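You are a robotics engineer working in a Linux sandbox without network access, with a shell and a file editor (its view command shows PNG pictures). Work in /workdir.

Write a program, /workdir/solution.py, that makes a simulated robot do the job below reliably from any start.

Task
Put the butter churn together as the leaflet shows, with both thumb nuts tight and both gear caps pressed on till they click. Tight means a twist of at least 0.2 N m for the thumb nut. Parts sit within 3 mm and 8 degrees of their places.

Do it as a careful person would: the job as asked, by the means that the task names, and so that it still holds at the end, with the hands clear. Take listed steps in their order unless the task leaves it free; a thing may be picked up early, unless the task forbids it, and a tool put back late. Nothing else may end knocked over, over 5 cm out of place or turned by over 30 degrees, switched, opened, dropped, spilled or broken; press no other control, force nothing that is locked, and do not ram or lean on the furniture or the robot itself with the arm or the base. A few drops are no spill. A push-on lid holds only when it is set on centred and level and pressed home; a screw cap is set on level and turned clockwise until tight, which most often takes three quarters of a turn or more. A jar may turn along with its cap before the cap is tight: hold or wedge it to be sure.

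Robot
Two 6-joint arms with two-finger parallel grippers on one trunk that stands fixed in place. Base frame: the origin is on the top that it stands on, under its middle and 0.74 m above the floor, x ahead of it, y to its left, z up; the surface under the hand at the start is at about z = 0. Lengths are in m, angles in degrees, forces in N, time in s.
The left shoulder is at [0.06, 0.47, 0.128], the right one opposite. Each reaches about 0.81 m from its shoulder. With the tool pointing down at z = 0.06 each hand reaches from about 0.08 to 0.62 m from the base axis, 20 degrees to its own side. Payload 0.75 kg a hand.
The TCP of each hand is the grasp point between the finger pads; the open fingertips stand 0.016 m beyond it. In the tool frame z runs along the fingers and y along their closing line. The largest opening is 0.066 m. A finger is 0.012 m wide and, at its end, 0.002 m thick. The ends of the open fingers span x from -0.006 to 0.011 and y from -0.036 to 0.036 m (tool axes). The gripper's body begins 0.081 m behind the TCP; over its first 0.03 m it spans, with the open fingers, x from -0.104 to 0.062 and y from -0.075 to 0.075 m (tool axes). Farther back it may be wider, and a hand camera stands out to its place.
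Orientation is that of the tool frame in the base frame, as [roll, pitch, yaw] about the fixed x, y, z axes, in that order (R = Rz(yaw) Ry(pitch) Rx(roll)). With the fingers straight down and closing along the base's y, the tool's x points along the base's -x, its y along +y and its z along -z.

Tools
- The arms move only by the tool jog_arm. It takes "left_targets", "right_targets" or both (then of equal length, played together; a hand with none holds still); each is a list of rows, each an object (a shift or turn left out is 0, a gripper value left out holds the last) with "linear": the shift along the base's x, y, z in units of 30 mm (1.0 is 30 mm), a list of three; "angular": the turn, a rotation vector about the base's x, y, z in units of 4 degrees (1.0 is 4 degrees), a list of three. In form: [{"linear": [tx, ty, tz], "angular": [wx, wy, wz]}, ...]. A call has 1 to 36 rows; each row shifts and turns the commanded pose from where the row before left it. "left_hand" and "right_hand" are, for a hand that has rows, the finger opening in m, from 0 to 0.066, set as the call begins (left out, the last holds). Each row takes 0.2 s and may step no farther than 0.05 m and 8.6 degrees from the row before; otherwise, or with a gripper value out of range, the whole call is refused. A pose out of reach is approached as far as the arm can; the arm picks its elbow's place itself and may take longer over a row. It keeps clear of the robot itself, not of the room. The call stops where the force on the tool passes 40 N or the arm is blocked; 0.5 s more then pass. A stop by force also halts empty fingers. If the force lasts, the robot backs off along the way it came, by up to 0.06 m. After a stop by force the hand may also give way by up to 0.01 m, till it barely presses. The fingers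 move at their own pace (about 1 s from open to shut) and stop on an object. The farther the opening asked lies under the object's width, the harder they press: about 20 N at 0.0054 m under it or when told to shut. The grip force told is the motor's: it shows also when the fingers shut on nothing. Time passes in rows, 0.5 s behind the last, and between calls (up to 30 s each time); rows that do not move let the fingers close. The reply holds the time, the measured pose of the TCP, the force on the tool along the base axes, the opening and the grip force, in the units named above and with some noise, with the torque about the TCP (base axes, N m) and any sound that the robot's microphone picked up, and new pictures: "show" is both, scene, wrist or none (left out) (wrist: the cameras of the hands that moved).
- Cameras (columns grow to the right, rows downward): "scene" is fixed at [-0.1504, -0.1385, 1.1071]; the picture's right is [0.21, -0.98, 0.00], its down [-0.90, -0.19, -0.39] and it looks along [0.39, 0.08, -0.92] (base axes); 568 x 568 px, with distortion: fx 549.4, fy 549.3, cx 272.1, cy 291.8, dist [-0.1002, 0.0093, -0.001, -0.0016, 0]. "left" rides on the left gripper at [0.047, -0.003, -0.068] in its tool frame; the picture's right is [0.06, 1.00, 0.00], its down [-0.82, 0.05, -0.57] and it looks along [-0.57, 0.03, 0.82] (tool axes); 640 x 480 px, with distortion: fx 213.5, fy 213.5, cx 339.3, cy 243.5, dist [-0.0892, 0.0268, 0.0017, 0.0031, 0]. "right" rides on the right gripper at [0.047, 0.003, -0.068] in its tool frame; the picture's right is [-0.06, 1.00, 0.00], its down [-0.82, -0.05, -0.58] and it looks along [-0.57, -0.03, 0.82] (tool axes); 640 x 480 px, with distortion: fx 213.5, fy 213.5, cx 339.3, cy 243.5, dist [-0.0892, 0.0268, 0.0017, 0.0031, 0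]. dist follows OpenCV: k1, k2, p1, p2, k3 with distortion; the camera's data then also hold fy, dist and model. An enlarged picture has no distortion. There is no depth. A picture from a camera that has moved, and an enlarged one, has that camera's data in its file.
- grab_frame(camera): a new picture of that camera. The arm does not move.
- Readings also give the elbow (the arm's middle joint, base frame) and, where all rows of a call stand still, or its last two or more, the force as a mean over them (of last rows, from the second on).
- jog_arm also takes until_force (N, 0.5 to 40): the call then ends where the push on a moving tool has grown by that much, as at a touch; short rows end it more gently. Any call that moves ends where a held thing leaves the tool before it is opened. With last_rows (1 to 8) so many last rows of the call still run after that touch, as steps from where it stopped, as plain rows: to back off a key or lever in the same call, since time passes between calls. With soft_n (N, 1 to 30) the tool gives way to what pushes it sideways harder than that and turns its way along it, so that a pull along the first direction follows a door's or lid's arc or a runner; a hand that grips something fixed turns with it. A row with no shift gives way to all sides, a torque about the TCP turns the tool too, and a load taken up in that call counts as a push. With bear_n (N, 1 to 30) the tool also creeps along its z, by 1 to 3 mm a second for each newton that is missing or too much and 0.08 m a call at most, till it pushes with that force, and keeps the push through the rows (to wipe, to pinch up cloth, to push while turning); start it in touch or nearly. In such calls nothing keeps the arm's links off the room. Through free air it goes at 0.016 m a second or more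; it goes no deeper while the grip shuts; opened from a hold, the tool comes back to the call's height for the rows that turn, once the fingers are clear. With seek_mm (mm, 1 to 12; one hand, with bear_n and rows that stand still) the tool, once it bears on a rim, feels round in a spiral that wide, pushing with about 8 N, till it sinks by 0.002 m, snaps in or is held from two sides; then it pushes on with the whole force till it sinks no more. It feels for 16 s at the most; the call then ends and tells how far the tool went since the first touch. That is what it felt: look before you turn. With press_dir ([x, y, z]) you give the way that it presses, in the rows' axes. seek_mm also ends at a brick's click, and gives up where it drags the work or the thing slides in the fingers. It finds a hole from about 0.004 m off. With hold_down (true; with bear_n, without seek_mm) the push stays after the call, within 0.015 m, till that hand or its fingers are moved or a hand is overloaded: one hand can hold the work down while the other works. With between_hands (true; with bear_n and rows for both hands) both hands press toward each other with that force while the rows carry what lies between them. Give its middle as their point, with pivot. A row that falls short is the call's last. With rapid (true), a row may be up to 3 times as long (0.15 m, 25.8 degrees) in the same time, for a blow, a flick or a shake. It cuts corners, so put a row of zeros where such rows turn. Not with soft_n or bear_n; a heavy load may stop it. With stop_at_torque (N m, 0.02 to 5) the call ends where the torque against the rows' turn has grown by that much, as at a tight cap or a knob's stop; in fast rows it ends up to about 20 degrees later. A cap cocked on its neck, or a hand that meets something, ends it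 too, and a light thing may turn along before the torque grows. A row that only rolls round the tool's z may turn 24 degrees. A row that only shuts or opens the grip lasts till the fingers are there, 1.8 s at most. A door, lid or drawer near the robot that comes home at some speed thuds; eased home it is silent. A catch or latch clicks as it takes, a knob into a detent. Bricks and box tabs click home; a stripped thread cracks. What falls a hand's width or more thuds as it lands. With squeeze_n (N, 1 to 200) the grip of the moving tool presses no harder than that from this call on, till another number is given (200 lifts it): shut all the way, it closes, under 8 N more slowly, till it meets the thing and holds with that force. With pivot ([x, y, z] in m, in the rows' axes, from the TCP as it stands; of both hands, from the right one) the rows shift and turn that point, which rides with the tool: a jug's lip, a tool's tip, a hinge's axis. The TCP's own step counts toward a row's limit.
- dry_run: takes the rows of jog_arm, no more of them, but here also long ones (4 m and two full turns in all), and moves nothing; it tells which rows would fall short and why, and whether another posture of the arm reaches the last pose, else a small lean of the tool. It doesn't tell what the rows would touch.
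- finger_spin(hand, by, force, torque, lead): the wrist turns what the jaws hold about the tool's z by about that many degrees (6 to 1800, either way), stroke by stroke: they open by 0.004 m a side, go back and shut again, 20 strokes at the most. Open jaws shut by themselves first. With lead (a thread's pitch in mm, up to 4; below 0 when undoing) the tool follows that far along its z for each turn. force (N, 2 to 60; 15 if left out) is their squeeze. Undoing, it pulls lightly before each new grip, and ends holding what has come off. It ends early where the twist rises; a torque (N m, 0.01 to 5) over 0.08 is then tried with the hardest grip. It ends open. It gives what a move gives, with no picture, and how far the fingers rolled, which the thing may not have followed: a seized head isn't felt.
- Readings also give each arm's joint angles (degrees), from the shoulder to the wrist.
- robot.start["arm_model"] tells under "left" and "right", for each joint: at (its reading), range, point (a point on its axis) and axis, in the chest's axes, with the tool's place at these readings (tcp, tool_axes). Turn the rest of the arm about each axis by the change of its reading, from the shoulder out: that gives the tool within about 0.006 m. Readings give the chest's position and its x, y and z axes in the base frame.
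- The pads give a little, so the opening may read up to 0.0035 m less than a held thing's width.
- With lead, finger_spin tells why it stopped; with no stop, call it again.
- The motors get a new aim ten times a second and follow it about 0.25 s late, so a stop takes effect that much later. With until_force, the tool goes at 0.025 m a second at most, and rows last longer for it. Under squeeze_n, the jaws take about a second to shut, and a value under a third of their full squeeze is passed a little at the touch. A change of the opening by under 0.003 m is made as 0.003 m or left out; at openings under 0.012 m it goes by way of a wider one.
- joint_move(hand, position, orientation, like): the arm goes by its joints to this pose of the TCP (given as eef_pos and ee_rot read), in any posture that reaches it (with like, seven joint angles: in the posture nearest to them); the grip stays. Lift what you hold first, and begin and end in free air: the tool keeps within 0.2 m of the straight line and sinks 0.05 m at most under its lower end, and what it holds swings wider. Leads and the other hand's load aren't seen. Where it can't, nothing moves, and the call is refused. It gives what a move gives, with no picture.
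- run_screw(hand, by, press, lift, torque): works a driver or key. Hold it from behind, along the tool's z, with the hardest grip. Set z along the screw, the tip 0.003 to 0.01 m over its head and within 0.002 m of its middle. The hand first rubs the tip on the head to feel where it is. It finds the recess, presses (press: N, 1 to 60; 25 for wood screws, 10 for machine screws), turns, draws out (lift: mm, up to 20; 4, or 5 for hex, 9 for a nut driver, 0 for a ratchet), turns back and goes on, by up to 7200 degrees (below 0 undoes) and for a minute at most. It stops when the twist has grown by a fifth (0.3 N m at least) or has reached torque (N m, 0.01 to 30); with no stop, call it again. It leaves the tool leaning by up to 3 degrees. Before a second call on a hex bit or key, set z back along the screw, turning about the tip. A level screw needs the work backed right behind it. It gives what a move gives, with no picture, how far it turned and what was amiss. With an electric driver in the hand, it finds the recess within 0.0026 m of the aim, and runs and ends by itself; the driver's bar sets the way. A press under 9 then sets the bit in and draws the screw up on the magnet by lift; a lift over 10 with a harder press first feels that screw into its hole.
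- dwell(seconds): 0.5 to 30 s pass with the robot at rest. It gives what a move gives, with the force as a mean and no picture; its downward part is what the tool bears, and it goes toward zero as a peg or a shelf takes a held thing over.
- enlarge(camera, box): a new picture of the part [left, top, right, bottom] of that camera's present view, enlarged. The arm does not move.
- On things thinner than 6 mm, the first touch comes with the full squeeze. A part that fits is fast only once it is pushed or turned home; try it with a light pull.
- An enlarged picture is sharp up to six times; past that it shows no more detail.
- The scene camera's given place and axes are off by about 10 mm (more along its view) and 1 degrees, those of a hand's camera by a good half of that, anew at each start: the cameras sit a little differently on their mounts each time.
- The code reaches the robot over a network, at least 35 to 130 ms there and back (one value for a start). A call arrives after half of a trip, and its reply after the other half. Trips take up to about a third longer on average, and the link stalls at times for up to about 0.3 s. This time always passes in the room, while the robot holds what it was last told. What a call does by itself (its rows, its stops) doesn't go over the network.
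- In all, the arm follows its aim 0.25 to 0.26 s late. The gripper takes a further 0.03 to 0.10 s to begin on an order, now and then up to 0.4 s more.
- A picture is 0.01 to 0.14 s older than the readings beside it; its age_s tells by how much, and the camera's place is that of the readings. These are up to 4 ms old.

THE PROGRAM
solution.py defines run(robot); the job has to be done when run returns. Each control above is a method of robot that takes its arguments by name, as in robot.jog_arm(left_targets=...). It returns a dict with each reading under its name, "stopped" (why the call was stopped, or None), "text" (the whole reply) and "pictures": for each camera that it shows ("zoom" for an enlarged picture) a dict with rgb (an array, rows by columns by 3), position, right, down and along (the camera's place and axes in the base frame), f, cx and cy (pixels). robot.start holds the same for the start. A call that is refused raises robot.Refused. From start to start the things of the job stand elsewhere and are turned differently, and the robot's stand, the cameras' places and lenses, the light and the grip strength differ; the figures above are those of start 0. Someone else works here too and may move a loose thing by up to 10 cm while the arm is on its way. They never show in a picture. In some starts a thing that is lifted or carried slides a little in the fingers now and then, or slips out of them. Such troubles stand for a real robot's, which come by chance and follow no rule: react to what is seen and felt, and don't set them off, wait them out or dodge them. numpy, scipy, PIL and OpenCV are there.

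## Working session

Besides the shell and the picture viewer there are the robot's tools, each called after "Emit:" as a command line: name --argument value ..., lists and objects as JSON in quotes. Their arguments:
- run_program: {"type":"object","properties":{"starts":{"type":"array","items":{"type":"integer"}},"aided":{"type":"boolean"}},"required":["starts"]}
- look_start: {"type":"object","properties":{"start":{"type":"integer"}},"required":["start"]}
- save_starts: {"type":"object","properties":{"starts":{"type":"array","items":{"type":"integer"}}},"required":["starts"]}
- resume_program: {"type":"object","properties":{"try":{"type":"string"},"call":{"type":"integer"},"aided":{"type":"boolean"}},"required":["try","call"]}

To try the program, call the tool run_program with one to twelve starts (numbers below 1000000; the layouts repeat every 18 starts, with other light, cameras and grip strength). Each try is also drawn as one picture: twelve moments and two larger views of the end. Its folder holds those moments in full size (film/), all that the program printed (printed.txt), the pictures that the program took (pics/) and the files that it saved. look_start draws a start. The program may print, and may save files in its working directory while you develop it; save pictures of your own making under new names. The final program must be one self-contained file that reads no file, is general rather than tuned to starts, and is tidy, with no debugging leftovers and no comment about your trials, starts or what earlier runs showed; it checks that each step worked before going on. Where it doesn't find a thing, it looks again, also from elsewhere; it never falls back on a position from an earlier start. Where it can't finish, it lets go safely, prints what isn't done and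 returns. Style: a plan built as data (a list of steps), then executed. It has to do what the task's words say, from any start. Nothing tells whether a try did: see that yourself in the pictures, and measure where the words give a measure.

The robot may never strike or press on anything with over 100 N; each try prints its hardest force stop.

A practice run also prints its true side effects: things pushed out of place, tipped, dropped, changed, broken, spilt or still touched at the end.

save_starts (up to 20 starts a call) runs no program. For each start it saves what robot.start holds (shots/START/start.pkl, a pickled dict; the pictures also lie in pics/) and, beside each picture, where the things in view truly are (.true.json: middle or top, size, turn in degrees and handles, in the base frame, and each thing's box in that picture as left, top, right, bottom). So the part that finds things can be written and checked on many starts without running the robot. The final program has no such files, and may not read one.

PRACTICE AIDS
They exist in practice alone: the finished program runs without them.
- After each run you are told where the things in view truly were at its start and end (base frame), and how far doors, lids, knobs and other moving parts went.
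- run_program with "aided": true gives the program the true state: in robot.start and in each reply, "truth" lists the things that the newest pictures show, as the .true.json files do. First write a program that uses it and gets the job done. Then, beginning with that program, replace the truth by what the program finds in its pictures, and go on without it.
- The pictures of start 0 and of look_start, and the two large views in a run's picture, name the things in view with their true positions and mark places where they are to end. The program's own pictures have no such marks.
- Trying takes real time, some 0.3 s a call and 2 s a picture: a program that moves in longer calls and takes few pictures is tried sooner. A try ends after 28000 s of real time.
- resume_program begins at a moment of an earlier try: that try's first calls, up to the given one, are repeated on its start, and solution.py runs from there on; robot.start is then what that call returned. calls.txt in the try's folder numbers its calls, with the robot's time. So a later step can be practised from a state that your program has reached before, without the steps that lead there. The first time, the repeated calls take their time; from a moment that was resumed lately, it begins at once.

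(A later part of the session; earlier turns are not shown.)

```bash
cd /workdir && grep -h "INSPECT" runs/020_start*/log.txt | cut -c1-200; grep -h "fit churn" runs/020_start*/log.txt | awk '{print $6,$7}' | tr '\n' ' '; echo; for s in 0 4 12; do echo == $s; grep -v "stops so far" runs/020_start$s/log.txt | grep "STEP\|approach 2[3-9]\.0\|approach [3-9][0-9]\.0\|approach 1[01][0-9]\|sink -1.5\|sink [12][0-9]\|WIGGLE\|setback" | cut -c1-170; done
```

```text
[91 125s]   INSPECT shaft height 1.1 miss [0.2 0.6 1.1] TRUE [270.   3.  91.] foot 26 yaw -171 tilt 0 TRUE [270.   2.  72.] foot 0 yaw -81 tilt 0
[189 221s]   INSPECT paddle height -0.4 miss [ 0.5 -0.6 -0.4] TRUE [270.   2.  61.] foot 50 yaw 101 tilt 0 TRUE [270.   2.  72.] foot 0 yaw -81 tilt 0
[254 290s]   INSPECT spacer height -0.0 miss [ 1.3 -1.2 -0. ] TRUE [271.   2.  79.] foot 72 yaw -28 tilt 0 TRUE [270.   2.  72.] foot 0 yaw -81 tilt 0
[384 442s]   INSPECT paddle height -0.6 miss [ 0.2 -0.4 -0.6] TRUE [270.   2.  97.] foot 86 yaw -172 tilt 0 TRUE [270.   2.  72.] foot 0 yaw -81 tilt 0
[483 542s]   INSPECT lid height 2.0 miss [0.7 0.5 2. ] TRUE [271.   4. 137.] foot 118 yaw -81 tilt 0 TRUE [270.   2.  72.] foot 0 yaw -81 tilt 0
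[529 600s]   INSPECT thumb nut height 7.2 miss [-0.2 -0.9  7.2] TRUE [256.  79. 139.] foot 132 yaw -125 tilt 0 TRUE [269.   2.  72.] foot 0 yaw -81 tilt 0
[536 619s]   INSPECT thumb nut height 7.3 miss [-0.2 -0.6  7.3] TRUE [256.  79. 139.] foot 132 yaw -125 tilt 0 TRUE [269.   2.  72.] foot 0 yaw -81 tilt 0
[774 938s]   INSPECT thumb nut height 1.1 miss [-0.1 -0.5  1.1] TRUE [253.  99. 133.] foot 126 yaw -158 tilt 0 TRUE [263.  22.  72.] foot 0 yaw -83 tilt 0
[1036 1036s]   INSPECT thumb nut height 6.3 miss [ 0.5 -0.6  6.3] TRUE [272. -56. 139.] foot 132 yaw -157 tilt 0 TRUE [263.  22.  72.] foot 0 yaw -83 tilt 0
[162 228s]   INSPECT shaft height 1.0 miss [0.1 0.4 1. ] TRUE [268.  11.  91.] foot 26 yaw -86 tilt 0 TRUE [268.  10.  72.] foot 0 yaw -90 tilt 0
[237 299s]   INSPECT paddle height -0.6 miss [ 0.3 -0.3 -0.6] TRUE [268.  10.  61.] foot 50 yaw 178 tilt 0 TRUE [268.  10.  72.] foot 0 yaw -90 tilt 0
[304 366s]   INSPECT spacer height 0.2 miss [ 0.4 -0.6  0.2] TRUE [268.  10.  79.] foot 72 yaw -164 tilt 0 TRUE [268.  10.  72.] foot 0 yaw -90 tilt 0
[369 424s]   INSPECT paddle height -0.1 miss [-0.3  0.2 -0.1] TRUE [268.  11.  97.] foot 86 yaw -89 tilt 0 TRUE [268.  10.  72.] foot 0 yaw -90 tilt 0
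[113 148s]   INSPECT shaft height 0.7 miss [0.  0.4 0.7] TRUE [ 318. -139.   91.] foot 26 yaw -88 tilt 0 TRUE [ 318. -140.   72.] foot 0 yaw -90 tilt 0
[223 300s]   INSPECT paddle height -0.5 miss [ 0.3  0.7 -0.5] TRUE [ 318. -140.   61.] foot 50 yaw 91 tilt 0 TRUE [ 318. -140.   72.] foot 0 yaw -90 tilt 0
[307 383s]   INSPECT spacer height 0.2 miss [ 0.  -0.2  0.2] TRUE [ 317. -140.   79.] foot 72 yaw -91 tilt 0 TRUE [ 318. -140.   72.] foot 0 yaw -90 tilt 0
[410 499s]   INSPECT paddle height 0.1 miss [-0.4 -0.1  0.1] TRUE [ 317. -140.   97.] foot 86 yaw 178 tilt 0 TRUE [ 318. -140.   72.] foot 0 yaw -90 tilt 0
[475 569s]   INSPECT lid height 2.6 miss [-0.  -1.1  2.6] TRUE [ 318. -141.  137.] foot 118 yaw -90 tilt 0 TRUE [ 318. -140.   72.] foot 0 yaw -90 tilt 0
[567 653s]   INSPECT lid height 1.4 miss [0.4 0.7 1.4] TRUE [ 317. -140.  137.] foot 118 yaw -89 tilt 0 TRUE [ 316. -141.   72.] foot 0 yaw -89 tilt 0
[757 823s]   INSPECT thumb nut height 6.3 miss [ 0.2 -0.5  6.3] TRUE [313. -63. 139.] foot 132 yaw -44 tilt 0 TRUE [ 315. -141.   72.] foot 0 yaw -88 tilt 0
[937 1109s]   INSPECT thumb nut height 0.7 miss [ 0.2 -0.3  0.7] TRUE [244. -60. 133.] foot 126 yaw -55 tilt 0 TRUE [ 267. -134.   72.] foot 0 yaw -73 tilt 0
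s=0.47 n=451 s=0.47 n=1028 s=0.46 n=583 s=0.52 n=1113 s=0.43 n=683 s=0.41 n=1026 s=0.49 n=438 s=0.40 n=1023 s=0.35 n=155 s=0.56 n=549 s=0.43 n=318 s=0.50 n=510 s=0.44 n=921 s=0.49 n=802 s=0.41 n=538 s=0.46 n=665 s=0.57 n=640 s=0.53 n=1139 s=0.49 n=419 s=0.52 n=1123 s=0.50 n=656 s=0.49 n=1042 s=0.51 n=456 s=0.48 n=1029 s=0.56 n=441 s=0.54 n=922 s=0.48 n=384 s=0.51 n=1130 s=0.49 n=426 s=0.49 n=1039 s=0.56 n=428 s=0.50 n=1038 s=0.43 n=201 s=0.59 n=756 s=0.56 n=169 s=0.60 n=578 s=0.51 n=431 s=0.49 n=292 s=0.49 n=387 s=0.25 n=845 s=0.50 n=753 
== 0
[33 41s] STEP 0 stand the shaft in the jar's bearing
[46 81s]   approach 36.0 in 6: off [ 0.1 -0.2 35.9] F [0.4 0.3 1. ] rot [-0.2 -0.3 -0.1] open 23.9
[73 108s]   approach 24.0 in 7: off [ 0.4 -0.  24.4] F [ 0.6  0.1 -0.7] rot [-0.1 -0.1  0.3] open 7.0
[83 117s]   sink -1.5 False in 10: off [-0.4 -0.2  0.5] F [ 0.7 -3.4  8.4] rot [-0.2 -0.1  0.1] open 7.0 behind 6.2
[91 125s] STEP 1 slide a paddle onto the shaft
[144 183s]   approach 110.0 in 28: off [ -0.5  -0.1 110.3] F [ 2.4 -5.2  1.8] rot [ 0.   0.1 -0.1] open 23.9
[181 212s]   sink 14.0 True in 37: off [-2.2  2.4 13.3] F [ 0.8 -1.4  0.3] rot [-1.3 -0.5  0.2] open 23.9 behind 5.1
[189 221s] STEP 2 slide the spacer onto the shaft
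[217 259s]   approach 88.0 in 4: off [-0.1  0.5 89.1] F [ 2.  -4.8  1. ] rot [ 0.1  0.1 -0.1] open 22.2
[246 282s]   sink 12.0 True in 29: off [-0.6  2.4 11.6] F [ 1.2 -2.9  0.2] rot [-0.7 -0.2  0.1] open 22.2 behind 4.2
[254 290s] STEP 3 slide the other paddle onto the shaft
[275 311s] ## setback (slide the other paddle onto the shaft): the paddle is not in the fingers
[307 349s] STEP 3 slide the other paddle onto the shaft
[353 415s]   approach 74.0 in 19: off [-0.1  0.  74.7] F [ 2.4 -3.7  1.3] rot [-0.1 -0.2 -0.1] open 23.2
[384 442s] STEP 4 set the lid onto the posts
[420 491s]   approach 30.0 in 4: off [-0.1 -0.2 30.5] F [3.  5.3 0. ] rot [ 0.  -0.1  0. ] open 21.0
[434 503s]   sink -1.5 False in 14: off [-0.5 -1.2  2.6] F [1.9 3.1 7.9] rot [ 1.7 -0.9  0.1] open 21.1 behind 10.1
[444 510s]   sink -1.5 False in 3: off [-0.1  0.7  2.2] F [ 0.2 -0.3  9.1] rot [ 0.2 -0.1  0.1] open 21.0 behind 4.0
[464 526s]   sink -1.5 False in 5: off [-1.1  0.4  2.2] F [-3.3 -4.3 10.4] rot [ 1.3 -0.2  0.2] open 21.2 behind 9.2
[475 534s]   sink -1.5 False in 4: off [ 0.5 -0.3  2. ] F [-1.7 -4.7 11. ] rot [ 0.9 -0.5  0.1] open 21.2 behind 9.1
[483 542s] STEP 5 set a thumb nut onto the left post
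[513 587s]   approach 23.0 in 4: off [ 0.1  0.3 23.6] F [0.1 1.1 1.3] rot [-0.2 -0.  -0.2] open 25.1
[521 594s]   sink -1.5 False in 8: off [-0.5  0.3  8.2] F [ 0.4 -1.1  9.6] rot [ 0.6 -0.3  0.1] open 25.1 behind 9.2
[529 600s] STEP 6 tighten the left thumb nut
[774 938s] STEP 7 set the other thumb nut onto the right post
[850 967s] ## setback (set the other thumb nut onto the right post): the fingers met something beside the thumb nut
[852 969s] STEP 7 set the other thumb nut onto the right post
[1021 1024s]   approach 23.0 in 7: off [-0.7  0.  23.3] F [-1.  -1.3  1.4] rot [-0.1  0.1 -0.2] open 25.1
[1028 1029s]   sink -1.5 False in 7: off [0.4 0.3 8.3] F [-0.6 -4.4 10. ] rot [ 0.3 -0.1 -0.4] open 25.1 behind 4.7
[1036 1036s] STEP 8 tighten the right thumb nut
[1268 1352s] ## setback (tighten the right thumb nut): the thumb nut is not to be seen between the fingers
[1270 1355s] STEP 8 tighten the right thumb nut
[1273 1361s] ## setback (tighten the right thumb nut): -9223372036854775808 is not a number from 0 to 640
[1273 1361s] STEP 8 tighten the right thumb nut
[1276 1364s] ## setback (tighten the right thumb nut): -9223372036854775808 is not a number from 0 to 640
== 4
[33 41s] STEP 0 stand the shaft in the jar's bearing
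[45 85s]   approach 36.0 in 5: off [-0.8 -1.2 37.1] F [ 1.1 -0.3  1.1] rot [-0.  -0.3 -0.4] open 23.7
[89 128s]   approach 24.0 in 24: off [ 0.6  0.1 23.3] F [ 2.3 -4.5  0.3] rot [0.  0.  0.1] open 6.9
[105 141s]   sink -1.5 False in 16: off [-0.7 -1.1 -1. ] F [ 2.1 -2.3  5.8] rot [-1.  -0.9 -0.3] open 6.9 behind 8.3
[113 148s] STEP 1 slide a paddle onto the shaft
[119 167s] ## setback (slide a paddle onto the shaft): the paddle is not where it was seen
[149 209s] STEP 1 slide a paddle onto the shaft
[179 264s]   approach 110.0 in 8: off [ -0.3   0.3 111.3] F [ 1.   2.  -0.6] rot [ 0.3 -0.2  0.2] open 23.0
[215 292s]   sink 14.0 True in 36: off [-0.5 -2.  13.6] F [0.2 0.9 0.6] rot [ 1.2 -0.9  0.1] open 23.0 behind 0.3
[223 300s] STEP 2 slide the spacer onto the shaft
[270 352s]   approach 88.0 in 11: off [-0.1  0.3 89. ] F [2.1 1.3 0.8] rot [ 0.2 -0.3 -0. ] open 23.0
[299 375s]   sink 12.0 True in 29: off [-1.4  0.  10.9] F [0.2 0.5 1.8] rot [ 0.7 -0.9  0.2] open 23.0 behind 0.6
[307 383s] STEP 3 slide the other paddle onto the shaft
[334 418s]   approach 24.0 in 5: off [-0.8 -0.  24.8] F [ 0.  -0.8  0.6] rot [-0.3  0.1 -0.2] open 23.1
[375 470s]   approach 74.0 in 5: off [-0.5 -0.1 74.8] F [2.1 3.  0. ] rot [-0.1 -0.1 -0. ] open 23.1
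[410 499s] STEP 4 set the lid onto the posts
[454 551s]   approach 30.0 in 15: off [-0.1 -0.5 28.4] F [ 1.9  2.8 -0.5] rot [-0.1  0.2  0.1] open 21.0
[467 561s]   sink -1.5 False in 13: off [ 0.3 -0.9  1.1] F [-0.2 -0.7 11.7] rot [ 0.9 -0.8  0.2] open 21.0 behind 6.9
[475 569s] ## setback (set the lid onto the posts): the lid is not on its seat
[475 569s] STEP 4 set the lid onto the posts
[513 610s]   approach 30.0 in 7: off [ 0.2  0.6 31.3] F [ 1.3  1.1 -0.7] rot [ 0.   0.1 -0.1] open 21.0
[524 619s]   sink -1.5 False in 11: off [0.1 0.5 2. ] F [ 0.4 -2.2 10.8] rot [ 0.2 -0.2  0. ] open 21.0 behind 2.9
[530 623s]   sink -1.5 False in 4: off [0.7 1.1 2. ] F [ 0.3 -1.3 10. ] rot [0.1 1.5 0.1] open 21.0 behind 6.9
[544 633s]   sink -1.5 False in 4: off [ 0.9 -0.1  2. ] F [0.4 0.1 7.8] rot [ 0.7 -0.9  0.2] open 21.0 behind 7.0
[559 645s]   sink -1.5 False in 4: off [0.8 0.2 1.8] F [-1.3 -2.9 11.5] rot [ 0.5 -0.5 -0.1] open 21.0 behind 5.8
[567 653s] STEP 5 set a thumb nut onto the left post
[609 703s]   approach 23.0 in 16: off [ 0.6 -0.  25. ] F [-0.6 -0.4  0. ] rot [ 0.3 -0.3 -0.3] open 25.9
[616 708s]   sink -1.5 False in 7: off [ 0.9  1.4 11.3] F [-0.1 -0.6  9.4] rot [ 0.7 -0.6 -0.3] open 25.1 behind 5.1
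[619 709s] ## setback (set a thumb nut onto the left post): row 1 steps farther than a row can; nothing moved
[627 721s]   approach 24.0 in 5: off [-0.4 -0.5 24.1] F [-0.6  0.7  1.6] rot [ 0.1  0.4 -0.2] open 25.1
[635 729s] STEP 5 set a thumb nut onto the left post
[702 780s]   approach 23.0 in 12: off [-0.4  0.6 24.3] F [ 0.  -3.  -0.8] rot [0.1 0.1 0.1] open 25.3
[707 784s]   sink -1.5 False in 5: off [ 0.8  4.1 20.6] F [-1.2 -0.7  6.9] rot [ 1.  -0.6  0.4] open 25.3 behind 8.5
[732 803s]   sink -1.5 False in 6: off [ 1.6  1.1 19.4] F [-3.1 -3.7  9.8] rot [ 0.8 -0.8 -0.5] open 25.2 behind 8.7
[749 816s]   sink -1.5 False in 10: off [-0.1 -0.4  8.7] F [-2.3  1.2  6.3] rot [ 1.7 -0.3  0.2] open 25.3 behind 9.6
[757 823s] STEP 6 tighten the left thumb nut
[893 1035s] ## setback (tighten the left thumb nut): the right arm was stopped: stopped in row 3 (right hand): the held thing left the tool; the commanded pose is now the
[895 1038s] STEP 6 tighten the left thumb nut
[901 1046s] ## setback (tighten the left thumb nut): the stand is not where it was
[931 1085s] STEP 6 tighten the left thumb nut
[1015 1191s] ## setback (tighten the left thumb nut): the thumb nut is not to be seen between the fingers
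== 12
[33 40s] STEP 0 stand the shaft in the jar's bearing
[44 82s]   approach 36.0 in 4: off [-0.4 -0.5 37.3] F [ 0.3 -1.2  2.1] rot [-0.   0.1  0.1] open 24.3
[57 96s] ## setback (stand the shaft in the jar's bearing): the stand is not to be seen
[65 106s]   approach 24.0 in 5: off [-0.3 -0.4 25.2] F [ 0.4 -0.1 -0.2] rot [-0.  -0.2  0.1] open 6.8
[105 148s] STEP 0 stand the shaft in the jar's bearing
[117 186s]   approach 36.0 in 5: off [ 0.7 -0.3 36.8] F [-0.6 -1.   1.4] rot [-0.1 -0.1 -0. ] open 23.8
[144 213s]   approach 24.0 in 6: off [-0.1  0.7 22.9] F [-1.2  3.2 -1.1] rot [0.2 0.2 0. ] open 6.8
[154 221s]   sink -1.5 False in 10: off [ 1.6 -1.1  0.1] F [ 0.9 -2.1  8.6] rot [-0.5 -0.   0.2] open 6.8 behind 4.1
[162 228s] STEP 1 slide a paddle onto the shaft
[192 262s]   approach 110.0 in 5: off [  0.    0.1 110.4] F [ 2.8 -5.9  1.5] rot [0.1 0.3 0.1] open 23.0
[229 290s]   sink 14.0 True in 37: off [ 1.5  1.9 14.3] F [ 0.5 -1.1  1.5] rot [-1.6 -0.7  1.3] open 23.0 behind 5.6
[237 299s] STEP 2 slide the spacer onto the shaft
[266 335s]   approach 88.0 in 4: off [ 0.5 -0.3 88.1] F [ 3.  -4.4  1.2] rot [0.3 0.3 0.2] open 23.0
[296 358s]   sink 12.0 True in 30: off [-1.2  1.8 11.5] F [-0.5 -1.2  1.7] rot [-1.  -0.3  0.7] open 23.0 behind 5.3
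[304 366s] STEP 3 slide the other paddle onto the shaft
[338 399s]   approach 74.0 in 4: off [ 0.2 -0.  73.9] F [ 0.6 -2.5  0.5] rot [0.4 0.2 0.3] open 23.8
[369 424s] STEP 4 set the lid onto the posts
[392 457s] ## setback (set the lid onto the posts): a part slipped out of the right hand
[424 495s] STEP 4 set the lid onto the posts
[446 542s] ## setback (set the lid onto the posts): the right arm did not get where it was going
[454 555s]   approach 24.0 in 5: off [-0.5 -0.3 23.7] F [-0.7  0.5 -0.3] rot [-0.2  0.1  0.2] open 21.1
[464 563s] STEP 4 set the lid onto the posts
[484 594s] ## setback (set the lid onto the posts): the right arm did not get where it was going
[491 603s]   approach 24.0 in 4: off [ 0.4 -0.2 25.1] F [0. 0. 0.] rot [-0.1  0.1  0.2] open 21.1
```

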